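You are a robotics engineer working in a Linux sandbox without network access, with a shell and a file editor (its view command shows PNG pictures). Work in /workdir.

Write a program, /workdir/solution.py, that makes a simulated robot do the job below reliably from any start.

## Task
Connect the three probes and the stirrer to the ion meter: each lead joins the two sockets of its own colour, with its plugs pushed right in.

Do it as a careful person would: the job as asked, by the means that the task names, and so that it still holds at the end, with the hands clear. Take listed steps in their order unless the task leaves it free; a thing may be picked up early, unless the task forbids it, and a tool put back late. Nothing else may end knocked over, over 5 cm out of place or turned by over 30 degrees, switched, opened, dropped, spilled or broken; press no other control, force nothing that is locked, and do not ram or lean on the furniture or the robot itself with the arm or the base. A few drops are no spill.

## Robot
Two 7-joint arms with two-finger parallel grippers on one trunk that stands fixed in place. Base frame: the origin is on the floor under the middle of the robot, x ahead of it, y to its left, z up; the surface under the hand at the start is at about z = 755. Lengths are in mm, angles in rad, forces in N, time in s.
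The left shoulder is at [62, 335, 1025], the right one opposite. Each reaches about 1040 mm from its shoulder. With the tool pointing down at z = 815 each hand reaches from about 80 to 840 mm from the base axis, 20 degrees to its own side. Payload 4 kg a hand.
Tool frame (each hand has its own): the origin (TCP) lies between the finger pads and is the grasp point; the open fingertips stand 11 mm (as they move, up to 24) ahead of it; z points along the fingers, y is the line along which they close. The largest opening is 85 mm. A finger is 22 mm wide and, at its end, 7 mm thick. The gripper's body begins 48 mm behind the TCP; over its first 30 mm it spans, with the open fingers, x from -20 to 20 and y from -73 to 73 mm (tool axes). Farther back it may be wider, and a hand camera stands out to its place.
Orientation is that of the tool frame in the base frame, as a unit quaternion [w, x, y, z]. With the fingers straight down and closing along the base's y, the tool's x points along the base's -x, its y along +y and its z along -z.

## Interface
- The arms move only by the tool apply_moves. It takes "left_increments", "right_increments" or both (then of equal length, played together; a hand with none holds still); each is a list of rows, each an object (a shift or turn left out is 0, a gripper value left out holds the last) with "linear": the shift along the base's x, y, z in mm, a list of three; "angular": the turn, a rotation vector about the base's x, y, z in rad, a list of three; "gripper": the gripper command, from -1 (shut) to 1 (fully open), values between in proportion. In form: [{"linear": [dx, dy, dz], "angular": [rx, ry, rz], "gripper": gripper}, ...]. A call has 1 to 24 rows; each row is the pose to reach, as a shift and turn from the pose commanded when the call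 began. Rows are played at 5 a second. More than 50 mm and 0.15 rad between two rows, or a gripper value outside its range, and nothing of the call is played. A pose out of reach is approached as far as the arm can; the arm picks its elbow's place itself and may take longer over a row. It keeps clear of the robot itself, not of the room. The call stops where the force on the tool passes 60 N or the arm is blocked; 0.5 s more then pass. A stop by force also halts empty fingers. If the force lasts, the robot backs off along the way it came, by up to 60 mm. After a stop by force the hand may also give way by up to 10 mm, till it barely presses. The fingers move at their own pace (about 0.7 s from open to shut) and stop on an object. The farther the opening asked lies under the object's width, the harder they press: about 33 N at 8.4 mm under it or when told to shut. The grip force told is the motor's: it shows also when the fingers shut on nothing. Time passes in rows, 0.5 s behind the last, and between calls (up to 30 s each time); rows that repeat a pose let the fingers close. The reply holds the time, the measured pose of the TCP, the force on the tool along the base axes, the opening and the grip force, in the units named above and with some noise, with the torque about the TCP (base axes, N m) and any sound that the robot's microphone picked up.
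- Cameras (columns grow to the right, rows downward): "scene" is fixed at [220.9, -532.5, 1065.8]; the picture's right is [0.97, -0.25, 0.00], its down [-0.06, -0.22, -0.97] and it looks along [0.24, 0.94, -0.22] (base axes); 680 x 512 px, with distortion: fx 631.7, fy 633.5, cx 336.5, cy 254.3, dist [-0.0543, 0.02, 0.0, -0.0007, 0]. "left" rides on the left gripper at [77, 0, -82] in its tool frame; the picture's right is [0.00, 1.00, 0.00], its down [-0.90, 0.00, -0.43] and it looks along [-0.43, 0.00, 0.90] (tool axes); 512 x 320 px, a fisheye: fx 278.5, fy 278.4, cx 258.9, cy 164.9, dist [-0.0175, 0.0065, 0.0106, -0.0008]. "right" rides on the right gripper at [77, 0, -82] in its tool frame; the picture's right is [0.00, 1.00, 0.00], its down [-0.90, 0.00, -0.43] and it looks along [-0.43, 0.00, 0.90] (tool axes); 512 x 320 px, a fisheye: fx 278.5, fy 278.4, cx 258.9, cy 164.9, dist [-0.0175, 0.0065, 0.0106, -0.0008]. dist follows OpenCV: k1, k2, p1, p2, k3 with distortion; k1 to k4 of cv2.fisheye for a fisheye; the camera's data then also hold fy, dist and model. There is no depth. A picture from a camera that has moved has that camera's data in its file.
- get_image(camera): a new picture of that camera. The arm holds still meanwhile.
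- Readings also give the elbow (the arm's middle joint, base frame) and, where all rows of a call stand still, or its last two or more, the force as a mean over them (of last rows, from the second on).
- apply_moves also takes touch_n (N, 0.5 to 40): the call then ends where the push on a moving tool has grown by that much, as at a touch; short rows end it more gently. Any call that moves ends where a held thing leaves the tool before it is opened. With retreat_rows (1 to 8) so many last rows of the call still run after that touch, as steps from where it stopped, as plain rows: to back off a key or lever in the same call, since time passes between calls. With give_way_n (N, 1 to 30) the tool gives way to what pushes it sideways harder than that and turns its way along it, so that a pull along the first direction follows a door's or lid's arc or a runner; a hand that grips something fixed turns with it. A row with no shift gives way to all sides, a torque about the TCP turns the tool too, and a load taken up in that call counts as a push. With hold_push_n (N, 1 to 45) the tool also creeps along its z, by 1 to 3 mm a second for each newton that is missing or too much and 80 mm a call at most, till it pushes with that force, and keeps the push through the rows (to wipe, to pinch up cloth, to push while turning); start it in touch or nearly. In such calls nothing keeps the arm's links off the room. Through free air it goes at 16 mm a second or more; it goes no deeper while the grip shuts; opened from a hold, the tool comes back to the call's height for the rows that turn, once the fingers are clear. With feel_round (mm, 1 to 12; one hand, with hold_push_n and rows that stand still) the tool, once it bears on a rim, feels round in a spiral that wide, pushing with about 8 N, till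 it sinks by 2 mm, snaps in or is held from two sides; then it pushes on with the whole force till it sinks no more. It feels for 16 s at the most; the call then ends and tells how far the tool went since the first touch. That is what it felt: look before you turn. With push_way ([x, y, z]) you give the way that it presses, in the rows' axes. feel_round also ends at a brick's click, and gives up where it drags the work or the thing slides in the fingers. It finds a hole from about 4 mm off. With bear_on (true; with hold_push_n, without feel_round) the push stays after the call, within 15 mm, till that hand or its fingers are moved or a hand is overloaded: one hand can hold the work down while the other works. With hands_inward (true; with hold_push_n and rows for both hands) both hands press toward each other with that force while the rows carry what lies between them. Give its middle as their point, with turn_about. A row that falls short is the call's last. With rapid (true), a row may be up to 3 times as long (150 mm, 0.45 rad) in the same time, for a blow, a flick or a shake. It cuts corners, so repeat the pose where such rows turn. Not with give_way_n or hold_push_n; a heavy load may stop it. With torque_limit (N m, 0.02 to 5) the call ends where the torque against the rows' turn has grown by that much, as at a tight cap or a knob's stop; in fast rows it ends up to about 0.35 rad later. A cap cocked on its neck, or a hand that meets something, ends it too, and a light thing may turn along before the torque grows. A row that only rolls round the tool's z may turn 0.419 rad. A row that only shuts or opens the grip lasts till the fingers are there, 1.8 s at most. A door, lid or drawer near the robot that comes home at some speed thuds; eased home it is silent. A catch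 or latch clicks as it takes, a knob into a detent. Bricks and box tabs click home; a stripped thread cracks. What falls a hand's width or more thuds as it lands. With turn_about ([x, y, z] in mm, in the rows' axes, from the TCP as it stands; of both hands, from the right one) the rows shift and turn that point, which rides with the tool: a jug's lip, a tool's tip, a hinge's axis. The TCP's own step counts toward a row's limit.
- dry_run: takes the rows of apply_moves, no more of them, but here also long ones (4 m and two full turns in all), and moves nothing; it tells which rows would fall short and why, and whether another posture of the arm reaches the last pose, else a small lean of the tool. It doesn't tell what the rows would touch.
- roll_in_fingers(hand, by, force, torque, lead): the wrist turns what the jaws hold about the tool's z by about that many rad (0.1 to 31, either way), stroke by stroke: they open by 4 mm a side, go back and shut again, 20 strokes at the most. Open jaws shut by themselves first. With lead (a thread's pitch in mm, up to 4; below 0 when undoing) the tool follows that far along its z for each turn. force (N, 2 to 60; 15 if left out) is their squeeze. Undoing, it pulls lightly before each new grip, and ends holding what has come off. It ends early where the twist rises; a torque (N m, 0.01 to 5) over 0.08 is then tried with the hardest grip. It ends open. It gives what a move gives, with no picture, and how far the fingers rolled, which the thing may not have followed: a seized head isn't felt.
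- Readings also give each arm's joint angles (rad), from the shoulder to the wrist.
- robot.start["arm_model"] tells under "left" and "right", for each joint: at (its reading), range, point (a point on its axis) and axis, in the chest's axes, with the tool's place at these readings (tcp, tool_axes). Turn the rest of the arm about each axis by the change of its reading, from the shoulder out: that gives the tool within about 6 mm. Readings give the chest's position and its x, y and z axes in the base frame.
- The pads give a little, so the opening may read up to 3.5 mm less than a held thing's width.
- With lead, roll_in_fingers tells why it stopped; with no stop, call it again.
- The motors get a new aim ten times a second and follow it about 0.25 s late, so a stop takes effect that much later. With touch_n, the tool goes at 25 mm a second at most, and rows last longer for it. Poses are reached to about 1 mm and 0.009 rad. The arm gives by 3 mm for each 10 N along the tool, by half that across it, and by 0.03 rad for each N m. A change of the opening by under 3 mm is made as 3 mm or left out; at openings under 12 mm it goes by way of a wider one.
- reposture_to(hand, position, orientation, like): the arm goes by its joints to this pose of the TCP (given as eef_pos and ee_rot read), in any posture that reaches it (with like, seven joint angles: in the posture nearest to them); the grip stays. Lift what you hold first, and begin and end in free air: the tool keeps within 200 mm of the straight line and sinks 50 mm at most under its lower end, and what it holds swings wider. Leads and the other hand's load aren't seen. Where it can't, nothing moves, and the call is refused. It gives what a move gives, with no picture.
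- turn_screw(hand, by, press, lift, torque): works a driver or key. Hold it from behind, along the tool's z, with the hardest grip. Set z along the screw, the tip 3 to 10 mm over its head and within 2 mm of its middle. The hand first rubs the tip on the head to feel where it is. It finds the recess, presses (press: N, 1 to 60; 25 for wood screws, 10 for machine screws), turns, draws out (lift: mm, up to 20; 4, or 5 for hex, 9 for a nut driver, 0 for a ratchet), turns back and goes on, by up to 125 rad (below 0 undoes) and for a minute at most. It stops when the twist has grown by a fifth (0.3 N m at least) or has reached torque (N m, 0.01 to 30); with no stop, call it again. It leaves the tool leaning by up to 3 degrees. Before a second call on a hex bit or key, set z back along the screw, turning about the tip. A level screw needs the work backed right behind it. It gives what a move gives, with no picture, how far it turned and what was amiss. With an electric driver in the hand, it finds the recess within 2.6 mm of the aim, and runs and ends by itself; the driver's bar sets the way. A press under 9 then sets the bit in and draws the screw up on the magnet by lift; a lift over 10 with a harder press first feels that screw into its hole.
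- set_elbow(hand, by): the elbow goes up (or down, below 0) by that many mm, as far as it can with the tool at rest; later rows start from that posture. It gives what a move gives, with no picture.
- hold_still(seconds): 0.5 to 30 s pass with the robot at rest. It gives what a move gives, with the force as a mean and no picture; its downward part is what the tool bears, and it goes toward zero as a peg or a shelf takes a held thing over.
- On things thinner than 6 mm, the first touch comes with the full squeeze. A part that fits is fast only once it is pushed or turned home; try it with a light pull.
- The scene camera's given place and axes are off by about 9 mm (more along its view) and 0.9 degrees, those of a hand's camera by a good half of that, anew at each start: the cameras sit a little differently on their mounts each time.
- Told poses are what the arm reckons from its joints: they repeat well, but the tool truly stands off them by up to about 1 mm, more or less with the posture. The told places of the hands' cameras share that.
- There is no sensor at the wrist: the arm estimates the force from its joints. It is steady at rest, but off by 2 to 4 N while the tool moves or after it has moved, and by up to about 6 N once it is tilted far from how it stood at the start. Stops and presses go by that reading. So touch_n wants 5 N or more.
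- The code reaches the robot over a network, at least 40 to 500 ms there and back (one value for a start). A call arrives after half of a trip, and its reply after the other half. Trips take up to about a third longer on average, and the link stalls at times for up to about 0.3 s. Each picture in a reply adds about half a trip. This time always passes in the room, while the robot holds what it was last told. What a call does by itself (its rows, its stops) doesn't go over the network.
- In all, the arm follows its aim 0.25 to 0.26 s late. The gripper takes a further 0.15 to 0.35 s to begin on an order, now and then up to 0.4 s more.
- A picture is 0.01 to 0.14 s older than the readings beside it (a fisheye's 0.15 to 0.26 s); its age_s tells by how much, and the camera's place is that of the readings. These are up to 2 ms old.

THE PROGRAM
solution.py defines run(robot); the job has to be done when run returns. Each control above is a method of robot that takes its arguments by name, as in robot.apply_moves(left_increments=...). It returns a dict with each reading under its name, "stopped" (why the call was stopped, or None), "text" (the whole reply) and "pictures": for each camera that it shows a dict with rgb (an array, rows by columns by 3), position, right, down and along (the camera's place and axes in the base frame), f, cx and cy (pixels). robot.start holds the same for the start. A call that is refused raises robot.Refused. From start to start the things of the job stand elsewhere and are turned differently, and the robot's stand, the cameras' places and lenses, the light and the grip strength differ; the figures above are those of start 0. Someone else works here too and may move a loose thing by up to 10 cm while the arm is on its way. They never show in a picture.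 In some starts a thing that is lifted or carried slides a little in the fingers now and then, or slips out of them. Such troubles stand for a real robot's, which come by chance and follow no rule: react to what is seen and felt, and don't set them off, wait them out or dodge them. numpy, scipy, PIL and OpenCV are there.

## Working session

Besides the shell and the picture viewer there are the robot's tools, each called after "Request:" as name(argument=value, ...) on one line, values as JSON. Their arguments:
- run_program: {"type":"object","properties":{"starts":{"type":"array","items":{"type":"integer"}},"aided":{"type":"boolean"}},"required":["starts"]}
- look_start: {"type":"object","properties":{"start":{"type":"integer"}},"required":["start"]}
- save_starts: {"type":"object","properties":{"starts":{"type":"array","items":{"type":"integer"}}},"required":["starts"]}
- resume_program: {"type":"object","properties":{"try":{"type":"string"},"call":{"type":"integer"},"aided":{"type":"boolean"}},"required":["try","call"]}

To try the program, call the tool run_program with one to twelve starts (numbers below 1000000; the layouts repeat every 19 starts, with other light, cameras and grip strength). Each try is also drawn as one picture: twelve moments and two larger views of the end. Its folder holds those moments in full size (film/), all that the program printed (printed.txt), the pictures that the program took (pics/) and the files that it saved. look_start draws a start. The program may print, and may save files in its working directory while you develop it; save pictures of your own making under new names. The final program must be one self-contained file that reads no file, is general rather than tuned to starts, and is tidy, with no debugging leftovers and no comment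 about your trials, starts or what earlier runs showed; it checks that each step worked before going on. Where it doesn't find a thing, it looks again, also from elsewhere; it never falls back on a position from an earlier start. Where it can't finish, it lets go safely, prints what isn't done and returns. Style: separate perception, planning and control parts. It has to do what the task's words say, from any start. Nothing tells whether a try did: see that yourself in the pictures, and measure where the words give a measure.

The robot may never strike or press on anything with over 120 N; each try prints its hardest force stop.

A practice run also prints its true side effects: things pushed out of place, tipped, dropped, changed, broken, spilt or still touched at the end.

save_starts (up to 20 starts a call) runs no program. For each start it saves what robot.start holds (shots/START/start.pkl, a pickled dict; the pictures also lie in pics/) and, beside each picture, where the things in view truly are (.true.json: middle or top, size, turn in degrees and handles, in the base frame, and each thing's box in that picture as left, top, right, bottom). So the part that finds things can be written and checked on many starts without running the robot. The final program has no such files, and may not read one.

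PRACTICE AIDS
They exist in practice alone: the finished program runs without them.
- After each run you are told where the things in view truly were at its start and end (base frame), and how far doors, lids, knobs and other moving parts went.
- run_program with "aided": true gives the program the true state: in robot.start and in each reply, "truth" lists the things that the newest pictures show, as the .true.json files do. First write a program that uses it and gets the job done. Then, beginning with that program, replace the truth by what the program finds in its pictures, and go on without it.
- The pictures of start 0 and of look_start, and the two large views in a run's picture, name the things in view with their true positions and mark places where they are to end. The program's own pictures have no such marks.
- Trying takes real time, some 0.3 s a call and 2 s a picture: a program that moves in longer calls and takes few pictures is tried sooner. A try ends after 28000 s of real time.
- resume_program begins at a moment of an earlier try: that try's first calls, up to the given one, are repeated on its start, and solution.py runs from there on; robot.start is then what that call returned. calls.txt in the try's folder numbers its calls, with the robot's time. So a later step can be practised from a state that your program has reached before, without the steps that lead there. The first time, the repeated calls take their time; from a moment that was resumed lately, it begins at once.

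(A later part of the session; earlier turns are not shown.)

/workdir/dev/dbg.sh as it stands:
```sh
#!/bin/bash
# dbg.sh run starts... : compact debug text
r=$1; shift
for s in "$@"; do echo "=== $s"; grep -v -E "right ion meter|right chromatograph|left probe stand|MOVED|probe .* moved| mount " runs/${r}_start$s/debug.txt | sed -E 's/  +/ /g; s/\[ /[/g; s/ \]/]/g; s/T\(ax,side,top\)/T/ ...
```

Request:
run_program(starts=[100,177,255,334,412,493,565,627,704,781,858,935], aided=true)

```text
start 100: the program ran to its end; ended at 985 s after 492 calls; force stops 0; side effects: none; picture: runs/021_start100/film.png
truly, at the start (base frame, mm): yellow lead middle [443.0, 173.0, 758.0]; yellow lead plug middle [460.0, -65.0, 761.0], turned 2.0 degrees; yellow lead plug middle [415.0, 409.0, 761.0], turned 0.0 degrees; blue lead middle [429.0, 251.0, 758.0]; blue lead plug middle [428.0, 10.0, 761.0], turned 0.0 degrees; blue lead plug middle [431.0, 492.0, 761.0], turned 2.0 degrees; red lead middle [501.0, 217.0, 758.0]; red lead plug middle [515.0, -24.0, 761.0], turned 3.0 degrees; red lead plug middle [490.0, 458.0, 761.0], turned 3.0 degrees; green lead middle [538.0, 260.0, 758.0]; green lead plug middle [559.0, 19.0, 761.0], turned 5.0 degrees; green lead plug middle [521.0, 501.0, 761.0], turned 5.0 degrees; probe stand middle [701.0, 356.0, 837.0], turned -83.0 degrees; autosampler drawer middle [653.0, -202.0, 959.0], slid to 0.0 (shut 0.0, open 150.0); liquid chromatograph power switch middle [575.0, -110.0, 809.0], turned to 24.0 degrees (shut 0.0, open 24.0); liquid chromatograph pump key middle [576.0, -170.0, 838.0], slid to -0.0 (shut 0.0, open 3.0)
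truly, at the end (base frame, mm): yellow lead middle [341.0, 370.0, 743.0]; yellow lead plug middle [444.0, 177.0, 761.0], turned -162.0 degrees; yellow lead plug middle [393.0, 546.0, 761.0], turned -57.0 degrees; blue lead middle [471.0, 283.0, 763.0]; blue lead plug middle [649.0, 194.0, 789.0], turned 85.0 degrees; blue lead plug middle [430.0, 490.0, 761.0], turned -8.0 degrees; red lead middle [519.0, 219.0, 763.0]; red lead plug middle [646.0, 57.0, 789.0], turned 88.0 degrees; red lead plug middle [490.0, 453.0, 761.0], turned -180.0 degrees; green lead middle [520.0, 279.0, 764.0]; green lead plug middle [648.0, 149.0, 789.0], turned -30.0 degrees; green lead plug middle [526.0, 504.0, 761.0], turned 176.0 degrees; liquid chromatograph inject key middle [576.0, -365.0, 1139.0], slid to -0.0 (shut 0.0, open 3.0); autosampler drawer middle [653.0, -202.0, 959.0], slid to 0.0 (shut 0.0, open 150.0); liquid chromatograph prime key middle [576.0, -220.0, 838.0], slid to -0.0 (shut 0.0, open 3.0); liquid chromatograph pump key middle [576.0, -170.0, 838.0], slid to -0.0 (shut 0.0, open 3.0)
truly, parts that move: autosampler drawer slides from 0 (shut) to 150 (open) mm: 0 at the start, 0 to 0 on the way, 0 at the end; liquid chromatograph power switch turns from 0 (shut) to 24 (open) degrees: 24 at the start, 24 to 24 on the way, 24 at the end; liquid chromatograph pump key slides from 0 (shut) to 3 (open) mm: -0 at the start, -0 to -0 on the way, -0 at the end; liquid chromatograph stop key slides from 0 (shut) to 3 (open) mm: -0 at the start, -0 to -0 on the way, -0 at the end; liquid chromatograph prime key slides from 0 (shut) to 3 (open) mm: -0 at the start, -0 to -0 on the way, -0 at the end; liquid chromatograph inject key slides from 0 (shut) to 3 (open) mm: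 -0 at the start, -0 to -0 on the way, -0 at the end; column cabinet drawer slides from 0 (shut) to 360 (open) mm: 0 at the start, 0 to 0 on the way, 0 at the end

start 177: the program ran to its end; ended at 936 s after 570 calls; force stops 0; side effects: none; picture: runs/021_start177/film.png
truly, at the start (base frame, mm): yellow lead middle [418.0, 203.0, 758.0]; yellow lead plug middle [414.0, -39.0, 761.0], turned -1.0 degrees; yellow lead plug middle [426.0, 444.0, 761.0], turned -1.0 degrees; blue lead middle [445.0, 295.0, 758.0]; blue lead plug middle [457.0, 54.0, 761.0], turned 3.0 degrees; blue lead plug middle [437.0, 537.0, 761.0], turned 3.0 degrees; red lead middle [497.0, 262.0, 758.0]; red lead plug middle [507.0, 21.0, 761.0], turned 2.0 degrees; red lead plug middle [490.0, 504.0, 761.0], turned 2.0 degrees; green lead middle [554.0, 278.0, 758.0]; green lead plug middle [542.0, 37.0, 761.0], turned -3.0 degrees; green lead plug middle [569.0, 520.0, 761.0], turned -3.0 degrees; autosampler drawer middle [653.0, -152.0, 959.0], slid to 0.0 (shut 0.0, open 150.0); liquid chromatograph inject key middle [576.0, -315.0, 1139.0], slid to -0.0 (shut 0.0, open 3.0); liquid chromatograph stop key middle [576.0, -315.0, 1103.0], slid to -0.0 (shut 0.0, open 3.0); liquid chromatograph pump key middle [576.0, -120.0, 838.0], slid to -0.0 (shut 0.0, open 3.0)
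truly, at the end (base frame, mm): yellow lead middle [567.0, 234.0, 854.0]; yellow lead plug middle [599.0, 123.0, 789.0], turned 75.0 degrees; yellow lead plug middle [645.0, 321.0, 933.0], turned 157.0 degrees; blue lead middle [576.0, 316.0, 849.0]; blue lead plug middle [616.0, 213.0, 789.0], turned 72.0 degrees; blue lead plug middle [643.0, 401.0, 933.0], turned 157.0 degrees; red lead middle [473.0, 211.0, 769.0]; red lead plug middle [590.0, 77.0, 789.0], turned 74.0 degrees; red lead plug middle [577.0, 320.0, 789.0], turned -89.0 degrees; green lead middle [577.0, 296.0, 828.0]; green lead plug middle [607.0, 168.0, 789.0], turned 43.0 degrees; green lead plug middle [644.0, 361.0, 933.0], turned 156.0 degrees; liquid chromatograph prime key middle [576.0, -170.0, 838.0], slid to -0.0 (shut 0.0, open 3.0); autosampler drawer middle [653.0, -152.0, 959.0], slid to 0.0 (shut 0.0, open 150.0); liquid chromatograph pump key middle [576.0, -120.0, 838.0], slid to -0.0 (shut 0.0, open 3.0); liquid chromatograph purge dial middle [554.0, -320.0, 825.0], turned to 0.0 degrees (shut 0.0, open 90.0)
truly, parts that move: autosampler drawer slides from 0 (shut) to 150 (open) mm: 0 at the start, 0 to 0 on the way, 0 at the end; liquid chromatograph inject key slides from 0 (shut) to 3 (open) mm: -0 at the start, -0 to -0 on the way, -0 at the end; liquid chromatograph stop key slides from 0 (shut) to 3 (open) mm: -0 at the start, -0 to -0 on the way, -0 at the end; liquid chromatograph pump key slides from 0 (shut) to 3 (open) mm: -0 at the start, -0 to -0 on the way, -0 at the end; liquid chromatograph power switch turns from 0 (shut) to 24 (open) degrees: 24 at the start, 24 to 24 on the way, 24 at the end; liquid chromatograph prime key slides from 0 (shut) to 3 (open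) mm: -0 at the start, -0 to -0 on the way, -0 at the end; liquid chromatograph purge dial turns from 0 (shut) to 90 (open) degrees: 0 at the start, 0 to 0 on the way, 0 at the end

start 255: the program ran to its end; ended at 1116 s after 651 calls; force stops 0; side effects: none; picture: runs/021_start255/film.png
truly, at the start (base frame, mm): yellow lead middle [337.0, 219.0, 758.0]; yellow lead plug middle [347.0, -21.0, 761.0], turned 7.0 degrees; yellow lead plug middle [332.0, 458.0, 761.0], turned 4.0 degrees; blue lead middle [359.0, 305.0, 758.0]; blue lead plug middle [374.0, 67.0, 761.0], turned 8.0 degrees; blue lead plug middle [341.0, 543.0, 761.0], turned 4.0 degrees; red lead middle [409.0, 220.0, 758.0]; red lead plug middle [410.0, -21.0, 761.0], turned 1.0 degrees; red lead plug middle [401.0, 460.0, 761.0], turned 97.0 degrees; green lead middle [430.0, 290.0, 758.0]; green lead plug middle [449.0, 50.0, 761.0], turned 4.0 degrees; green lead plug middle [411.0, 527.0, 761.0], turned 1.0 degrees; autosampler drawer middle [553.0, -152.0, 959.0], slid to 0.0 (shut 0.0, open 150.0); liquid chromatograph power switch middle [475.0, -60.0, 809.0], turned to 24.0 degrees (shut 0.0, open 24.0); liquid chromatograph pump key middle [476.0, -120.0, 838.0], slid to -0.0 (shut 0.0, open 3.0); ion meter middle [593.0, 150.0, 794.0], turned -92.0 degrees
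truly, at the end (base frame, mm): yellow lead middle [500.0, 251.0, 863.0]; yellow lead plug middle [494.0, 131.0, 789.0], turned 26.0 degrees; yellow lead plug middle [596.0, 351.0, 933.0], turned 155.0 degrees; blue lead middle [510.0, 335.0, 866.0]; blue lead plug middle [497.0, 223.0, 789.0], turned 81.0 degrees; blue lead plug middle [611.0, 430.0, 933.0], turned 155.0 degrees; red lead middle [407.0, 237.0, 768.0]; red lead plug middle [492.0, 85.0, 789.0], turned 57.0 degrees; red lead plug middle [530.0, 363.0, 789.0], turned -100.0 degrees; green lead middle [508.0, 296.0, 854.0]; green lead plug middle [495.0, 177.0, 789.0], turned 33.0 degrees; green lead plug middle [603.0, 391.0, 933.0], turned 155.0 degrees; autosampler drawer middle [553.0, -152.0, 959.0], slid to 0.0 (shut 0.0, open 150.0); liquid chromatograph prime key middle [476.0, -170.0, 838.0], slid to -0.0 (shut 0.0, open 3.0); liquid chromatograph pump key middle [476.0, -120.0, 838.0], slid to -0.0 (shut 0.0, open 3.0); liquid chromatograph purge dial middle [454.0, -320.0, 825.0], turned to 0.0 degrees (shut 0.0, open 90.0)
truly, parts that move: autosampler drawer slides from 0 (shut) to 150 (open) mm: 0 at the start, 0 to 0 on the way, 0 at the end; liquid chromatograph power switch turns from 0 (shut) to 24 (open) degrees: 24 at the start, 24 to 24 on the way, 24 at the end; liquid chromatograph pump key slides from 0 (shut) to 3 (open) mm: -0 at the start, -0 to -0 on the way, -0 at the end; liquid chromatograph prime key slides from 0 (shut) to 3 (open) mm: -0 at the start, -0 to -0 on the way, -0 at the end; liquid chromatograph stop key slides from 0 (shut) to 3 (open) mm: -0 at the start, -0 to -0 on the way, -0 at the end; liquid chromatograph inject key slides from 0 (shut) to 3 (open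) mm: -0 at the start, -0 to -0 on the way, -0 at the end; column cabinet drawer slides from 0 (shut) to 360 (open) mm: 0 at the start, 0 to 0 on the way, 0 at the end; liquid chromatograph purge dial turns from 0 (shut) to 90 (open) degrees: 0 at the start, 0 to 0 on the way, 0 at the end

start 334: the program ran to its end; ended at 1008 s after 624 calls; force stops 0; side effects: none; picture: runs/021_start334/film.png
truly, at the start (base frame, mm): yellow lead middle [398.0, 265.0, 758.0]; yellow lead plug middle [390.0, 24.0, 761.0], turned -2.0 degrees; yellow lead plug middle [410.0, 507.0, 761.0], turned -2.0 degrees; blue lead middle [480.0, 138.0, 758.0]; blue lead plug middle [492.0, -103.0, 761.0], turned 6.0 degrees; blue lead plug middle [464.0, 378.0, 761.0], turned 6.0 degrees; red lead middle [492.0, 83.0, 758.0]; red lead plug middle [543.0, -152.0, 761.0], turned 7.0 degrees; red lead plug middle [417.0, 313.0, 761.0], turned 19.0 degrees; green lead middle [541.0, 195.0, 758.0]; green lead plug middle [542.0, -47.0, 761.0], turned 0.0 degrees; green lead plug middle [543.0, 436.0, 761.0], turned 0.0 degrees; liquid chromatograph power switch middle [575.0, -110.0, 809.0], turned to 24.0 degrees (shut 0.0, open 24.0); liquid chromatograph pump key middle [576.0, -170.0, 838.0], slid to -0.0 (shut 0.0, open 3.0); autosampler drawer middle [653.0, -202.0, 959.0], slid to 0.0 (shut 0.0, open 150.0); liquid chromatograph prime key middle [576.0, -220.0, 838.0], slid to -0.0 (shut 0.0, open 3.0)
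truly, at the end (base frame, mm): yellow lead middle [580.0, 214.0, 847.0]; yellow lead plug middle [585.0, 98.0, 789.0], turned 2.0 degrees; yellow lead plug middle [654.0, 305.0, 933.0], turned 159.0 degrees; blue lead middle [576.0, 304.0, 856.0]; blue lead plug middle [594.0, 189.0, 789.0], turned 9.0 degrees; blue lead plug middle [648.0, 386.0, 933.0], turned -111.0 degrees; red lead middle [481.0, 153.0, 768.0]; red lead plug middle [581.0, 52.0, 789.0], turned 5.0 degrees; red lead plug middle [586.0, 301.0, 789.0], turned -86.0 degrees; green lead middle [571.0, 262.0, 842.0]; green lead plug middle [590.0, 143.0, 789.0], turned 0.0 degrees; green lead plug middle [651.0, 345.0, 933.0], turned 159.0 degrees; liquid chromatograph stop key middle [576.0, -365.0, 1103.0], slid to -0.0 (shut 0.0, open 3.0); liquid chromatograph inject key middle [576.0, -365.0, 1139.0], slid to -0.0 (shut 0.0, open 3.0); autosampler drawer middle [653.0, -202.0, 959.0], slid to 0.0 (shut 0.0, open 150.0); liquid chromatograph prime key middle [576.0, -220.0, 838.0], slid to -0.0 (shut 0.0, open 3.0)
truly, parts that move: liquid chromatograph power switch turns from 0 (shut) to 24 (open) degrees: 24 at the start, 24 to 24 on the way, 24 at the end; liquid chromatograph pump key slides from 0 (shut) to 3 (open) mm: -0 at the start, -0 to -0 on the way, -0 at the end; autosampler drawer slides from 0 (shut) to 150 (open) mm: 0 at the start, 0 to 0 on the way, 0 at the end; liquid chromatograph prime key slides from 0 (shut) to 3 (open) mm: -0 at the start, -0 to -0 on the way, -0 at the end; liquid chromatograph stop key slides from 0 (shut) to 3 (open) mm: -0 at the start, -0 to -0 on the way, -0 at the end; liquid chromatograph inject key slides from 0 (shut) to 3 (open) mm: -0 at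 the start, -0 to -0 on the way, -0 at the end

start 412: the program ran to its end; ended at 1298 s after 795 calls; force stops 0; side effects: im stand tipped; im stand was pushed out of place; picture: runs/021_start412/film.png
truly, at the start (base frame, mm): yellow lead middle [356.0, 85.0, 758.0]; yellow lead plug middle [371.0, -156.0, 761.0], turned 3.0 degrees; yellow lead plug middle [345.0, 327.0, 761.0], turned 3.0 degrees; blue lead middle [397.0, 158.0, 758.0]; blue lead plug middle [406.0, -84.0, 761.0], turned 2.0 degrees; blue lead plug middle [391.0, 399.0, 761.0], turned 2.0 degrees; red lead middle [469.0, 130.0, 758.0]; red lead plug middle [474.0, -112.0, 761.0], turned 1.0 degrees; red lead plug middle [468.0, 372.0, 761.0], turned 1.0 degrees; green lead middle [501.0, 203.0, 758.0]; green lead plug middle [495.0, -39.0, 761.0], turned -2.0 degrees; green lead plug middle [511.0, 444.0, 761.0], turned -2.0 degrees; probe stand middle [677.0, 338.0, 837.0], turned -91.0 degrees; autosampler drawer middle [603.0, -252.0, 959.0], slid to 0.0 (shut 0.0, open 150.0); liquid chromatograph power switch middle [525.0, -160.0, 809.0], turned to 24.0 degrees (shut 0.0, open 24.0); liquid chromatograph pump key middle [526.0, -220.0, 838.0], slid to -0.0 (shut 0.0, open 3.0)
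truly, at the end (base frame, mm): yellow lead middle [445.0, 312.0, 833.0]; yellow lead plug middle [539.0, 146.0, 789.0], turned 22.0 degrees; yellow lead plug middle [482.0, 360.0, 927.0], turned 114.0 degrees; blue lead middle [398.0, 271.0, 766.0]; blue lead plug middle [583.0, 226.0, 789.0], turned -6.0 degrees; blue lead plug middle [397.0, 419.0, 761.0], turned -39.0 degrees; red lead middle [409.0, 244.0, 771.0]; red lead plug middle [519.0, 104.0, 789.0], turned 6.0 degrees; red lead plug middle [510.0, 343.0, 771.0], turned -167.0 degrees; green lead middle [462.0, 335.0, 819.0]; green lead plug middle [562.0, 186.0, 789.0], turned -13.0 degrees; green lead plug middle [503.0, 394.0, 926.0], turned 114.0 degrees; liquid chromatograph stop key middle [526.0, -415.0, 1103.0], slid to -0.0 (shut 0.0, open 3.0); liquid chromatograph inject key middle [526.0, -415.0, 1139.0], slid to -0.0 (shut 0.0, open 3.0); autosampler drawer middle [603.0, -252.0, 959.0], slid to 0.0 (shut 0.0, open 150.0); liquid chromatograph prime key middle [526.0, -270.0, 838.0], slid to -0.0 (shut 0.0, open 3.0)
truly, parts that move: autosampler drawer slides from 0 (shut) to 150 (open) mm: 0 at the start, 0 to 0 on the way, 0 at the end; liquid chromatograph power switch turns from 0 (shut) to 24 (open) degrees: 24 at the start, 24 to 24 on the way, 24 at the end; liquid chromatograph pump key slides from 0 (shut) to 3 (open) mm: -0 at the start, -0 to -0 on the way, -0 at the end; liquid chromatograph stop key slides from 0 (shut) to 3 (open) mm: -0 at the start, -0 to -0 on the way, -0 at the end; liquid chromatograph prime key slides from 0 (shut) to 3 (open) mm: -0 at the start, -0 to -0 on the way, -0 at the end; liquid chromatograph inject key slides from 0 (shut) to 3 (open) mm: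 -0 at the start, -0 to -0 on the way, -0 at the end; liquid chromatograph purge dial turns from 0 (shut) to 90 (open) degrees: 0 at the start, 0 to 0 on the way, 0 at the end

start 493: the program ran to its end; ended at 911 s after 560 calls; force stops 0; side effects: none; picture: runs/021_start493/film.png
truly, at the start (base frame, mm): yellow lead middle [346.0, 123.0, 758.0]; yellow lead plug middle [336.0, -119.0, 761.0], turned -3.0 degrees; yellow lead plug middle [360.0, 364.0, 761.0], turned -3.0 degrees; blue lead middle [415.0, 132.0, 758.0]; blue lead plug middle [410.0, -110.0, 761.0], turned -1.0 degrees; blue lead plug middle [424.0, 374.0, 761.0], turned -1.0 degrees; red lead middle [491.0, 126.0, 759.0]; red lead plug middle [488.0, -114.0, 761.0], turned -4.0 degrees; red lead plug middle [479.0, 367.0, 761.0], turned 3.0 degrees; green lead middle [497.0, 204.0, 758.0]; green lead plug middle [499.0, -37.0, 761.0], turned 0.0 degrees; green lead plug middle [492.0, 444.0, 761.0], turned 3.0 degrees; autosampler drawer middle [603.0, -252.0, 959.0], slid to 0.0 (shut 0.0, open 150.0); liquid chromatograph power switch middle [525.0, -160.0, 809.0], turned to 24.0 degrees (shut 0.0, open 24.0); liquid chromatograph pump key middle [526.0, -220.0, 838.0], slid to -0.0 (shut 0.0, open 3.0); probe stand middle [656.0, 251.0, 837.0], turned -87.0 degrees
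truly, at the end (base frame, mm): yellow lead middle [560.0, 126.0, 853.0]; yellow lead plug middle [587.0, 29.0, 789.0], turned -17.0 degrees; yellow lead plug middle [632.0, 210.0, 933.0], turned 158.0 degrees; blue lead middle [548.0, 209.0, 855.0]; blue lead plug middle [590.0, 121.0, 789.0], turned 8.0 degrees; blue lead plug middle [627.0, 290.0, 933.0], turned 160.0 degrees; red lead middle [461.0, 90.0, 770.0]; red lead plug middle [586.0, -17.0, 789.0], turned 80.0 degrees; red lead plug middle [565.0, 206.0, 789.0], turned -88.0 degrees; green lead middle [563.0, 186.0, 833.0]; green lead plug middle [589.0, 75.0, 789.0], turned 14.0 degrees; green lead plug middle [629.0, 250.0, 933.0], turned 160.0 degrees; autosampler drawer middle [603.0, -252.0, 959.0], slid to 0.0 (shut 0.0, open 150.0); liquid chromatograph pump key middle [526.0, -220.0, 838.0], slid to -0.0 (shut 0.0, open 3.0); liquid chromatograph prime key middle [526.0, -270.0, 838.0], slid to -0.0 (shut 0.0, open 3.0); liquid chromatograph power switch middle [525.0, -160.0, 809.0], turned to 24.0 degrees (shut 0.0, open 24.0)
truly, parts that move: autosampler drawer slides from 0 (shut) to 150 (open) mm: 0 at the start, 0 to 0 on the way, 0 at the end; liquid chromatograph power switch turns from 0 (shut) to 24 (open) degrees: 24 at the start, 24 to 24 on the way, 24 at the end; liquid chromatograph pump key slides from 0 (shut) to 3 (open) mm: -0 at the start, -0 to -0 on the way, -0 at the end; liquid chromatograph prime key slides from 0 (shut) to 3 (open) mm: -0 at the start, -0 to -0 on the way, -0 at the end; liquid chromatograph stop key slides from 0 (shut) to 3 (open) mm: -0 at the start, -0 to -0 on the way, -0 at the end; liquid chromatograph inject key slides from 0 (shut) to 3 (open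) mm: -0 at the start, -0 to -0 on the way, -0 at the end; column cabinet drawer slides from 0 (shut) to 360 (open) mm: 0 at the start, 0 to 0 on the way, 0 at the end

start 565: the program ran to its end; ended at 1002 s after 588 calls; force stops 0; side effects: none; picture: runs/021_start565/film.png
truly, at the start (base frame, mm): yellow lead middle [437.0, 84.0, 758.0]; yellow lead plug middle [438.0, -156.0, 761.0], turned 2.0 degrees; yellow lead plug middle [488.0, 317.0, 761.0], turned 70.0 degrees; blue lead middle [491.0, 70.0, 757.0]; blue lead plug middle [539.0, -166.0, 761.0], turned 16.0 degrees; blue lead plug middle [448.0, 307.0, 761.0], turned 3.0 degrees; red lead middle [506.0, 151.0, 758.0]; red lead plug middle [498.0, -89.0, 761.0], turned 7.0 degrees; red lead plug middle [520.0, 392.0, 761.0], turned -1.0 degrees; green lead middle [545.0, 153.0, 758.0]; green lead plug middle [537.0, -88.0, 761.0], turned -2.0 degrees; green lead plug middle [556.0, 395.0, 761.0], turned -2.0 degrees; autosampler drawer middle [653.0, -252.0, 959.0], slid to 0.0 (shut 0.0, open 150.0); liquid chromatograph pump key middle [576.0, -220.0, 838.0], slid to -0.0 (shut 0.0, open 3.0); liquid chromatograph power switch middle [575.0, -160.0, 809.0], turned to 24.0 degrees (shut 0.0, open 24.0); liquid chromatograph prime key middle [576.0, -270.0, 838.0], slid to -0.0 (shut 0.0, open 3.0)
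truly, at the end (base frame, mm): yellow lead middle [602.0, 148.0, 851.0]; yellow lead plug middle [584.0, 41.0, 789.0], turned 79.0 degrees; yellow lead plug middle [703.0, 224.0, 933.0], turned 158.0 degrees; blue lead middle [614.0, 227.0, 848.0]; blue lead plug middle [597.0, 132.0, 789.0], turned 43.0 degrees; blue lead plug middle [701.0, 304.0, 933.0], turned -158.0 degrees; red lead middle [494.0, 106.0, 770.0]; red lead plug middle [578.0, -5.0, 789.0], turned 77.0 degrees; red lead plug middle [636.0, 221.0, 789.0], turned 94.0 degrees; green lead middle [606.0, 199.0, 844.0]; green lead plug middle [591.0, 86.0, 789.0], turned 56.0 degrees; green lead plug middle [703.0, 264.0, 933.0], turned -113.0 degrees; liquid chromatograph pump key middle [576.0, -220.0, 838.0], slid to -0.0 (shut 0.0, open 3.0); autosampler drawer middle [653.0, -252.0, 959.0], slid to 0.0 (shut 0.0, open 150.0); liquid chromatograph power switch middle [575.0, -160.0, 809.0], turned to 24.0 degrees (shut 0.0, open 24.0); liquid chromatograph purge dial middle [554.0, -420.0, 825.0], turned to 0.0 degrees (shut 0.0, open 90.0)
truly, parts that move: autosampler drawer slides from 0 (shut) to 150 (open) mm: 0 at the start, 0 to 0 on the way, 0 at the end; liquid chromatograph pump key slides from 0 (shut) to 3 (open) mm: -0 at the start, -0 to -0 on the way, -0 at the end; liquid chromatograph power switch turns from 0 (shut) to 24 (open) degrees: 24 at the start, 24 to 24 on the way, 24 at the end; liquid chromatograph prime key slides from 0 (shut) to 3 (open) mm: -0 at the start, -0 to -0 on the way, -0 at the end; liquid chromatograph stop key slides from 0 (shut) to 3 (open) mm: -0 at the start, -0 to -0 on the way, -0 at the end; liquid chromatograph inject key slides from 0 (shut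) to 3 (open) mm: -0 at the start, -0 to -0 on the way, -0 at the end; liquid chromatograph purge dial turns from 0 (shut) to 90 (open) degrees: 0 at the start, 0 to 0 on the way, 0 at the end

start 627: the program ran to its end; ended at 886 s after 555 calls; force stops 0; side effects: none; picture: runs/021_start627/film.png
truly, at the start (base frame, mm): yellow lead middle [411.0, 228.0, 758.0]; yellow lead plug middle [406.0, -13.0, 761.0], turned -1.0 degrees; yellow lead plug middle [420.0, 470.0, 761.0], turned -2.0 degrees; blue lead middle [462.0, 272.0, 758.0]; blue lead plug middle [455.0, 30.0, 761.0], turned -2.0 degrees; blue lead plug middle [473.0, 514.0, 761.0], turned -2.0 degrees; red lead middle [526.0, 190.0, 759.0]; red lead plug middle [527.0, -49.0, 761.0], turned 2.0 degrees; red lead plug middle [533.0, 429.0, 761.0], turned -9.0 degrees; green lead middle [506.0, 245.0, 758.0]; green lead plug middle [510.0, 6.0, 761.0], turned 10.0 degrees; green lead plug middle [519.0, 486.0, 761.0], turned -2.0 degrees; liquid chromatograph power switch middle [575.0, -60.0, 809.0], turned to 24.0 degrees (shut 0.0, open 24.0); liquid chromatograph pump key middle [576.0, -120.0, 838.0], slid to -0.0 (shut 0.0, open 3.0); autosampler drawer middle [653.0, -152.0, 959.0], slid to 0.0 (shut 0.0, open 150.0); liquid chromatograph prime key middle [576.0, -170.0, 838.0], slid to -0.0 (shut 0.0, open 3.0)
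truly, at the end (base frame, mm): yellow lead middle [574.0, 258.0, 854.0]; yellow lead plug middle [611.0, 141.0, 789.0], turned 72.0 degrees; yellow lead plug middle [645.0, 354.0, 933.0], turned 162.0 degrees; blue lead middle [592.0, 341.0, 852.0]; blue lead plug middle [630.0, 231.0, 789.0], turned 76.0 degrees; blue lead plug middle [635.0, 434.0, 933.0], turned -153.0 degrees; red lead middle [480.0, 226.0, 773.0]; red lead plug middle [601.0, 96.0, 789.0], turned 73.0 degrees; red lead plug middle [579.0, 346.0, 789.0], turned 98.0 degrees; green lead middle [578.0, 296.0, 845.0]; green lead plug middle [621.0, 186.0, 789.0], turned 74.0 degrees; green lead plug middle [640.0, 394.0, 934.0], turned 162.0 degrees; liquid chromatograph prime key middle [576.0, -170.0, 838.0], slid to -0.0 (shut 0.0, open 3.0); autosampler drawer middle [653.0, -152.0, 959.0], slid to 0.0 (shut 0.0, open 150.0); liquid chromatograph pump key middle [576.0, -120.0, 838.0], slid to -0.0 (shut 0.0, open 3.0); liquid chromatograph purge dial middle [554.0, -320.0, 825.0], turned to 0.0 degrees (shut 0.0, open 90.0)
truly, parts that move: liquid chromatograph power switch turns from 0 (shut) to 24 (open) degrees: 24 at the start, 24 to 24 on the way, 24 at the end; liquid chromatograph pump key slides from 0 (shut) to 3 (open) mm: -0 at the start, -0 to -0 on the way, -0 at the end; autosampler drawer slides from 0 (shut) to 150 (open) mm: 0 at the start, 0 to 0 on the way, 0 at the end; liquid chromatograph prime key slides from 0 (shut) to 3 (open) mm: -0 at the start, -0 to -0 on the way, -0 at the end; liquid chromatograph stop key slides from 0 (shut) to 3 (open) mm: -0 at the start, -0 to -0 on the way, -0 at the end; liquid chromatograph inject key slides from 0 (shut) to 3 (open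) mm: -0 at the start, -0 to -0 on the way, -0 at the end; liquid chromatograph purge dial turns from 0 (shut) to 90 (open) degrees: 0 at the start, 0 to 0 on the way, 0 at the end

start 704: the program ran to its end; ended at 940 s after 560 calls; force stops 0; side effects: none; picture: runs/021_start704/film.png
truly, at the start (base frame, mm): yellow lead middle [372.0, 78.0, 758.0]; yellow lead plug middle [371.0, -164.0, 761.0], turned -2.0 degrees; yellow lead plug middle [383.0, 320.0, 761.0], turned -1.0 degrees; blue lead middle [342.0, 213.0, 758.0]; blue lead plug middle [343.0, -29.0, 761.0], turned 0.0 degrees; blue lead plug middle [345.0, 454.0, 761.0], turned 0.0 degrees; red lead middle [403.0, 169.0, 758.0]; red lead plug middle [393.0, -73.0, 761.0], turned -4.0 degrees; red lead plug middle [413.0, 411.0, 761.0], turned -3.0 degrees; green lead middle [437.0, 209.0, 758.0]; green lead plug middle [424.0, -32.0, 761.0], turned -4.0 degrees; green lead plug middle [455.0, 450.0, 761.0], turned -3.0 degrees; probe stand middle [576.0, 303.0, 837.0], turned -76.0 degrees; liquid chromatograph power switch middle [475.0, -160.0, 809.0], turned to 24.0 degrees (shut 0.0, open 24.0); autosampler drawer middle [553.0, -252.0, 959.0], slid to 0.0 (shut 0.0, open 150.0); liquid chromatograph pump key middle [476.0, -220.0, 838.0], slid to -0.0 (shut 0.0, open 3.0)
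truly, at the end (base frame, mm): yellow lead middle [493.0, 139.0, 851.0]; yellow lead plug middle [524.0, 20.0, 789.0], turned 20.0 degrees; yellow lead plug middle [560.0, 258.0, 933.0], turned 142.0 degrees; blue lead middle [463.0, 214.0, 870.0]; blue lead plug middle [503.0, 110.0, 789.0], turned 74.0 degrees; blue lead plug middle [541.0, 335.0, 933.0], turned 149.0 degrees; red lead middle [421.0, 108.0, 774.0]; red lead plug middle [534.0, -24.0, 789.0], turned 25.0 degrees; red lead plug middle [494.0, 241.0, 789.0], turned -78.0 degrees; green lead middle [484.0, 176.0, 854.0]; green lead plug middle [513.0, 65.0, 789.0], turned 20.0 degrees; green lead plug middle [550.0, 296.0, 933.0], turned 142.0 degrees; autosampler drawer middle [553.0, -252.0, 959.0], slid to 0.0 (shut 0.0, open 150.0); liquid chromatograph pump key middle [476.0, -220.0, 838.0], slid to -0.0 (shut 0.0, open 3.0); liquid chromatograph prime key middle [476.0, -270.0, 838.0], slid to -0.0 (shut 0.0, open 3.0); liquid chromatograph power switch middle [475.0, -160.0, 809.0], turned to 24.0 degrees (shut 0.0, open 24.0)
truly, parts that move: liquid chromatograph power switch turns from 0 (shut) to 24 (open) degrees: 24 at the start, 24 to 24 on the way, 24 at the end; autosampler drawer slides from 0 (shut) to 150 (open) mm: 0 at the start, 0 to 0 on the way, 0 at the end; liquid chromatograph pump key slides from 0 (shut) to 3 (open) mm: -0 at the start, -0 to -0 on the way, -0 at the end; liquid chromatograph prime key slides from 0 (shut) to 3 (open) mm: -0 at the start, -0 to -0 on the way, -0 at the end; liquid chromatograph stop key slides from 0 (shut) to 3 (open) mm: -0 at the start, -0 to -0 on the way, -0 at the end; liquid chromatograph inject key slides from 0 (shut) to 3 (open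) mm: -0 at the start, -0 to -0 on the way, -0 at the end; column cabinet drawer slides from 0 (shut) to 360 (open) mm: 0 at the start, 0 to 0 on the way, 0 at the end

start 781: the program ran to its end; ended at 915 s after 539 calls; force stops 0; side effects: none; picture: runs/021_start781/film.png
truly, at the start (base frame, mm): yellow lead middle [370.0, 201.0, 759.0]; yellow lead plug middle [383.0, -40.0, 761.0], turned 133.0 degrees; yellow lead plug middle [355.0, 443.0, 761.0], turned 169.0 degrees; blue lead middle [342.0, 110.0, 758.0]; blue lead plug middle [356.0, -131.0, 761.0], turned 4.0 degrees; blue lead plug middle [332.0, 351.0, 761.0], turned 2.0 degrees; red lead middle [426.0, 216.0, 758.0]; red lead plug middle [449.0, -25.0, 761.0], turned 5.0 degrees; red lead plug middle [408.0, 457.0, 761.0], turned 5.0 degrees; green lead middle [468.0, 154.0, 758.0]; green lead plug middle [463.0, -88.0, 761.0], turned -1.0 degrees; green lead plug middle [476.0, 396.0, 761.0], turned -1.0 degrees; autosampler drawer middle [603.0, -252.0, 959.0], slid to 0.0 (shut 0.0, open 150.0); liquid chromatograph power switch middle [525.0, -160.0, 809.0], turned to 24.0 degrees (shut 0.0, open 24.0); liquid chromatograph pump key middle [526.0, -220.0, 838.0], slid to -0.0 (shut 0.0, open 3.0); liquid chromatograph prime key middle [526.0, -270.0, 838.0], slid to -0.0 (shut 0.0, open 3.0)
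truly, at the end (base frame, mm): yellow lead middle [551.0, 189.0, 847.0]; yellow lead plug middle [554.0, 29.0, 789.0], turned 167.0 degrees; yellow lead plug middle [623.0, 271.0, 933.0], turned -12.0 degrees; blue lead middle [547.0, 226.0, 894.0]; blue lead plug middle [541.0, 120.0, 789.0], turned 43.0 degrees; blue lead plug middle [604.0, 349.0, 933.0], turned -153.0 degrees; red lead middle [460.0, 89.0, 781.0]; red lead plug middle [561.0, -17.0, 789.0], turned 1.0 degrees; red lead plug middle [558.0, 255.0, 789.0], turned -76.0 degrees; green lead middle [523.0, 194.0, 860.0]; green lead plug middle [548.0, 74.0, 789.0], turned 63.0 degrees; green lead plug middle [613.0, 310.0, 934.0], turned 162.0 degrees; autosampler drawer middle [603.0, -252.0, 959.0], slid to 0.0 (shut 0.0, open 150.0); liquid chromatograph pump key middle [526.0, -220.0, 838.0], slid to -0.0 (shut 0.0, open 3.0); liquid chromatograph prime key middle [526.0, -270.0, 838.0], slid to -0.0 (shut 0.0, open 3.0); liquid chromatograph power switch middle [525.0, -160.0, 809.0], turned to 24.0 degrees (shut 0.0, open 24.0)
truly, parts that move: autosampler drawer slides from 0 (shut) to 150 (open) mm: 0 at the start, 0 to 0 on the way, 0 at the end; liquid chromatograph power switch turns from 0 (shut) to 24 (open) degrees: 24 at the start, 24 to 24 on the way, 24 at the end; liquid chromatograph pump key slides from 0 (shut) to 3 (open) mm: -0 at the start, -0 to -0 on the way, -0 at the end; liquid chromatograph prime key slides from 0 (shut) to 3 (open) mm: -0 at the start, -0 to -0 on the way, -0 at the end; liquid chromatograph stop key slides from 0 (shut) to 3 (open) mm: -0 at the start, -0 to -0 on the way, -0 at the end; liquid chromatograph inject key slides from 0 (shut) to 3 (open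) mm: -0 at the start, -0 to -0 on the way, -0 at the end; column cabinet drawer slides from 0 (shut) to 360 (open) mm: 0 at the start, 0 to 0 on the way, 0 at the end

start 858: the program ran to its end; ended at 972 s after 586 calls; force stops 0; side effects: none; picture: runs/021_start858/film.png
truly, at the start (base frame, mm): yellow lead middle [355.0, 147.0, 758.0]; yellow lead plug middle [365.0, -95.0, 761.0], turned 2.0 degrees; yellow lead plug middle [348.0, 389.0, 761.0], turned 2.0 degrees; blue lead middle [377.0, 254.0, 758.0]; blue lead plug middle [378.0, 12.0, 761.0], turned 0.0 degrees; blue lead plug middle [380.0, 495.0, 761.0], turned 0.0 degrees; red lead middle [442.0, 232.0, 758.0]; red lead plug middle [452.0, -9.0, 761.0], turned 2.0 degrees; red lead plug middle [437.0, 474.0, 761.0], turned 2.0 degrees; green lead middle [485.0, 152.0, 758.0]; green lead plug middle [466.0, -89.0, 761.0], turned -5.0 degrees; green lead plug middle [508.0, 392.0, 761.0], turned -5.0 degrees; autosampler drawer middle [603.0, -202.0, 959.0], slid to 0.0 (shut 0.0, open 150.0); liquid chromatograph pump key middle [526.0, -170.0, 838.0], slid to -0.0 (shut 0.0, open 3.0); liquid chromatograph power switch middle [525.0, -110.0, 809.0], turned to 24.0 degrees (shut 0.0, open 24.0); liquid chromatograph prime key middle [526.0, -220.0, 838.0], slid to -0.0 (shut 0.0, open 3.0)
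truly, at the end (base frame, mm): yellow lead middle [558.0, 198.0, 844.0]; yellow lead plug middle [566.0, 83.0, 788.0], turned 54.0 degrees; yellow lead plug middle [634.0, 269.0, 934.0], turned 155.0 degrees; blue lead middle [553.0, 271.0, 858.0]; blue lead plug middle [602.0, 167.0, 789.0], turned 67.0 degrees; blue lead plug middle [635.0, 349.0, 933.0], turned -160.0 degrees; red lead middle [480.0, 197.0, 790.0]; red lead plug middle [549.0, 41.0, 789.0], turned 12.0 degrees; red lead plug middle [567.0, 270.0, 789.0], turned -90.0 degrees; green lead middle [560.0, 252.0, 843.0]; green lead plug middle [585.0, 125.0, 789.0], turned 64.0 degrees; green lead plug middle [635.0, 309.0, 933.0], turned -115.0 degrees; autosampler drawer middle [603.0, -202.0, 959.0], slid to 0.0 (shut 0.0, open 150.0); liquid chromatograph pump key middle [526.0, -170.0, 838.0], slid to -0.0 (shut 0.0, open 3.0); liquid chromatograph power switch middle [525.0, -110.0, 809.0], turned to 24.0 degrees (shut 0.0, open 24.0); liquid chromatograph purge dial middle [504.0, -370.0, 825.0], turned to 0.0 degrees (shut 0.0, open 90.0)
truly, parts that move: autosampler drawer slides from 0 (shut) to 150 (open) mm: 0 at the start, 0 to 0 on the way, 0 at the end; liquid chromatograph pump key slides from 0 (shut) to 3 (open) mm: -0 at the start, -0 to -0 on the way, -0 at the end; liquid chromatograph power switch turns from 0 (shut) to 24 (open) degrees: 24 at the start, 24 to 24 on the way, 24 at the end; liquid chromatograph prime key slides from 0 (shut) to 3 (open) mm: -0 at the start, -0 to -0 on the way, -0 at the end; liquid chromatograph stop key slides from 0 (shut) to 3 (open) mm: -0 at the start, -0 to -0 on the way, -0 at the end; liquid chromatograph inject key slides from 0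 (shut) to 3 (open) mm: -0 at the start, -0 to -0 on the way, -0 at the end; liquid chromatograph purge dial turns from 0 (shut) to 90 (open) degrees: 0 at the start, 0 to 0 on the way, 0 at the end

start 935: the program ran to its end; ended at 1131 s after 628 calls; force stops 0; side effects: none; picture: runs/021_start935/film.png
truly, at the start (base frame, mm): yellow lead middle [317.0, 211.0, 758.0]; yellow lead plug middle [314.0, -30.0, 761.0], turned -1.0 degrees; yellow lead plug middle [325.0, 453.0, 761.0], turned -4.0 degrees; blue lead middle [359.0, 144.0, 758.0]; blue lead plug middle [370.0, -96.0, 761.0], turned 5.0 degrees; blue lead plug middle [401.0, 378.0, 762.0], turned 69.0 degrees; red lead middle [401.0, 232.0, 758.0]; red lead plug middle [382.0, -7.0, 761.0], turned -1.0 degrees; red lead plug middle [419.0, 472.0, 761.0], turned -3.0 degrees; green lead middle [419.0, 159.0, 758.0]; green lead plug middle [433.0, -78.0, 761.0], turned -7.0 degrees; green lead plug middle [382.0, 394.0, 761.0], turned -12.0 degrees; liquid chromatograph power switch middle [475.0, -110.0, 809.0], turned to 24.0 degrees (shut 0.0, open 24.0); liquid chromatograph pump key middle [476.0, -170.0, 838.0], slid to -0.0 (shut 0.0, open 3.0); autosampler drawer middle [553.0, -202.0, 959.0], slid to 0.0 (shut 0.0, open 150.0); ion meter middle [597.0, 87.0, 794.0], turned -105.0 degrees
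truly, at the end (base frame, mm): yellow lead middle [493.0, 217.0, 860.0]; yellow lead plug middle [496.0, 91.0, 789.0], turned 21.0 degrees; yellow lead plug middle [573.0, 320.0, 934.0], turned 155.0 degrees; blue lead middle [504.0, 286.0, 893.0]; blue lead plug middle [520.0, 180.0, 789.0], turned 68.0 degrees; blue lead plug middle [555.0, 398.0, 934.0], turned 20.0 degrees; red lead middle [406.0, 220.0, 780.0]; red lead plug middle [484.0, 47.0, 789.0], turned 17.0 degrees; red lead plug middle [507.0, 306.0, 789.0], turned -79.0 degrees; green lead middle [474.0, 249.0, 857.0]; green lead plug middle [508.0, 135.0, 789.0], turned 94.0 degrees; green lead plug middle [563.0, 359.0, 933.0], turned -160.0 degrees; liquid chromatograph inject key middle [476.0, -365.0, 1139.0], slid to -0.0 (shut 0.0, open 3.0); autosampler drawer middle [553.0, -202.0, 959.0], slid to 0.0 (shut 0.0, open 150.0); liquid chromatograph prime key middle [476.0, -220.0, 838.0], slid to -0.0 (shut 0.0, open 3.0); liquid chromatograph pump key middle [476.0, -170.0, 838.0], slid to -0.0 (shut 0.0, open 3.0)
truly, parts that move: liquid chromatograph power switch turns from 0 (shut) to 24 (open) degrees: 24 at the start, 24 to 24 on the way, 24 at the end; liquid chromatograph pump key slides from 0 (shut) to 3 (open) mm: -0 at the start, -0 to -0 on the way, -0 at the end; autosampler drawer slides from 0 (shut) to 150 (open) mm: 0 at the start, 0 to 0 on the way, 0 at the end; liquid chromatograph prime key slides from 0 (shut) to 3 (open) mm: -0 at the start, -0 to -0 on the way, -0 at the end; liquid chromatograph stop key slides from 0 (shut) to 3 (open) mm: -0 at the start, -0 to -0 on the way, -0 at the end; liquid chromatograph inject key slides from 0 (shut) to 3 (open) mm: -0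 at the start, -0 to -0 on the way, -0 at the end
```

```bash
cd /workdir; W=190 dev/dbg.sh 021 100 | grep -v -E "SNAP|brace|held|inspect" | tail -45; W=190 dev/dbg.sh 021 412 | grep -v -E "SNAP|brace|held" | sed -n '14,70p'
```

```text
[166] feel 0 0 2.1@5 3.0@9 3.9@12 tip [-0.3 -0.5] F [-0.3 -1.7] T [0.4 -0.4 -0.5] tilt 91
[187] pick right red [515.3 -25.1] -88 T [515.0, -24.0, 761.0] 3.0 90
[193] height 0.4 opening 12.0 grip 27.3
[218] feel 0 0 2.7@3 4.3@8 5.7@10 tip [-0.5 -0.3] F [-2. -3.3] T [0.2 -0.3 0.] tilt 90
the yellow plug is no longer where it was
[245] fetch right yellow end [465. -81.] len 367+0 pinch [461. -21.7] 82 cost 0.0 to [441.4 6.9 826.4]
[256] aside -0.2 height 0.2 opening 2.8
[258] drawn to [441.1 7.4 826.4] F [3.3 -1.7 -1.1] opening 2.8
# 259 stopped in row 5 (right hand): the force on the tool changed by as much as was asked
[271] fetch right yellow end [444. -48.] len 330+0 pinch [444. 48.] 90 cost 0.0 to [444. 76.6 826.4]
[282] aside 0.0 height 0.1 opening 2.8
[284] drawn to [443.7 76.8 826.5] F [0.8 -2.1 -0.2] opening 2.8
# 285 stopped in row 5 (right hand): the force on the tool changed by as much as was asked
the yellow plug is no longer where it was
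[302] yellow right [445.7 15.3] -92 cost 8.8 +20.8
[302] fetch right yellow end [447. -6.] len 282+0 pinch [440.4 123.1] -75 cost 0.0 to [416.3 173.8 826.4]
[314] aside 0.3 height -0.0 opening 2.8
[316] drawn to [415.5 174. 826.2] F [-0.1 -0.9 0.] opening 2.8
# 317 stopped in row 5 (right hand): the force on the tool changed by as much as was asked
[327] fetch right yellow end [438. 33.] len 239+0 pinch [407.7 194.7] 111 cost 8.0 to [411.3 223.8 826.4]
[341] aside 0.0 height 0.2 opening 3.2
[343] drawn to [411. 223.4 825.4] F [-0.1 -2.1 -0.5] opening 3.2
# 344 stopped in row 5 (right hand): the force on the tool changed by as much as was asked
[355] fetch right yellow end [420. 72.] len 206+0 pinch [426. 132.] 90 cost 0.0 to [444.2 160.7 826.4]
[369] aside 0.0 height 0.2 opening 2.8
[371] drawn to [443.9 160.7 826.8] F [0.9 -0.8 -1.4] opening 2.8
# 372 stopped in row 5 (right hand): the force on the tool changed by as much as was asked
[383] fetch right yellow end [441. 108.] len 177+0 pinch [439.4 204.5] 108 cost 8.0 to [442.9 233.6 826.4]
[394] aside -0.0 height 0.1 opening 2.8
[396] drawn to [442.8 232.7 826.3] F [0.5 -2.8 -0.4] opening 2.8
# 397 stopped in row 5 (right hand): the force on the tool changed by as much as was asked
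there is no room to draw on the yellow cord
there is no room to draw on the yellow cord
[436] fetch right yellow end [516. 168.] len 183+0 pinch [461.2 191.6] 129 cost 9.9 to [432.6 130.3 826.4]
[449] aside 0.6 height 0.2 opening 12.8
[451] drawn to [432.4 130.1 826.6] F [1.1 -1.5 1.1] opening 12.8
# 452 stopped in row 5 (right hand): the force on the tool changed by as much as was asked
[463] fetch right yellow end [462. 114.] len 206+0 pinch [381.9 166.1] 141 cost 0.0 to [424.1 234.9 826.4]
[474] aside 1.5 height 0.1 opening 2.8
[476] drawn to [423.2 235.6 825.8] F [-0.5 -0.6 1.] opening 2.8
# 477 stopped in row 5 (right hand): the force on the tool changed by as much as was asked
there is no room to draw on the yellow cord
Not done: no plug in the ion meter's socket of colour yellow.
Not done: no plug in the probe stand's socket of colour red, yellow, green, blue.
[492] DONE {'blue', 'green', 'red'} set() ['heard: snap', 'heard: snap', 'heard: snap']
[295] pick right red [466.7 371.2] 87 tilt/skew [25. 0.] 2.5 cost 2.2 T [467.0, 372.0, 761.0] -3.0 90
[303] height 3.0 opening 12.2 grip 35.3
[304] lay down at [450.8 361.9 781.7] 87
[329] pick right red [453.1 375.2] 78 tilt/skew [25. 0.] 2.5 cost 0.2 T [453.0, 376.0, 761.0] -11.0 90
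[335] height -0.3 opening 11.9 grip 34.8
[367] feel 0 0 3.8@5 4.8@8 7.2@11 tip [-0.6 0.3] F [-3.3 -5.6] T [0.7 -0.1 -0.6] tilt 89
[387] yellow left [341.2 341.3] 58 cost 6.0 +0.0
[396] pick left yellow [341. 340.6] 55 tilt/skew [0. 0.] 0.0 cost 6.0 HIGH T [342.0, 340.0, 761.0] -35.0 90
[401] height 0.1 opening 11.9 grip 34.4
[402] lay down at [377.8 324.5 783.7] 88
[421] pick left yellow [376.1 328.2] 71 T [376.0, 327.0, 761.0] 61.0 90
[427] height 0.1 opening 11.9 grip 35.6
[446] feel 0 0 2.8@5 3.4@7 4.6@12 tip [0.5 -0.8] F [1.9 -2.6] T [-0.6 -1.3 0.5] tilt 0
[473] pick left green [518.5 460.7] 62 T [518.0, 460.0, 761.0] -30.0 90
[482] height 0.5 opening 11.9 grip 34.7
# 488 reposture_to REFUSED it found no way there; nothing moved
[498] feel 0 0 1.8@5 4.8@6 8.3@8 tip [0.6 -0.] F [1.9 -3.8] T [-0.3 -1.4 0.] tilt 1
[526] pick left blue [397.1 420.8] 53 tilt/skew [25. 0.] -2.5 cost 0.2 T [397.0, 419.0, 761.0] -38.0 90
[535] height 5.9 opening 3.8 grip 34.5
the fingers missed the blue plug
[544] blue left [415.9 423.9] 35 cost 8.0 +8.0
the blue plug is no longer where it was
[560] blue left [415.9 424.] 35 cost 13.5 +16.0
[571] no probe hole seen False
the probe stand is not to be seen
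the probe stand is not to be seen
[615] blue left [415.9 423.7] 37 cost 18.6 +24.0
[622] blue left [415.9 423.5] 37 cost 15.0 +24.0
[634] pick right blue [415.7 421.8] 37 T [416.0, 422.0, 761.0] -54.0 90
[642] height 0.3 opening 11.9 grip 34.6
[645] lay down at [416.4 407.8 781.7] 67
[661] blue left [421.6 421.5] 46 cost 14.0 +25.6
[668] blue left [420.9 420.9] 45 cost 14.0 +25.6
[684] no probe hole seen False
the probe stand is not to be seen
[705] blue left [421.7 421.2] 46 cost 21.2 +33.6
[712] blue left [421.3 421.2] 44 cost 21.0 +33.6
[726] pick right blue [421.4 419.5] 45 T [421.0, 420.0, 761.0] -46.0 90
[733] height -0.0 opening 11.9 grip 34.4
[736] lay down at [394.1 406. 781.7] 74
[753] blue left [396.8 419.7] 54 cost 25.6 +35.2
[760] blue left [396.4 419.2] 53 cost 21.2 +35.2
[776] no probe hole seen False
the probe stand is not to be seen
Not done: no plug in the probe stand's socket of colour blue.
[795] DONE {'red', 'blue', 'yellow', 'green'} {'red', 'yellow', 'green'} ['heard: snap', 'heard: snap', 'heard: snap', 'heard: snap', 'heard: snap', 'heard: snap', 'heard: snap']
```

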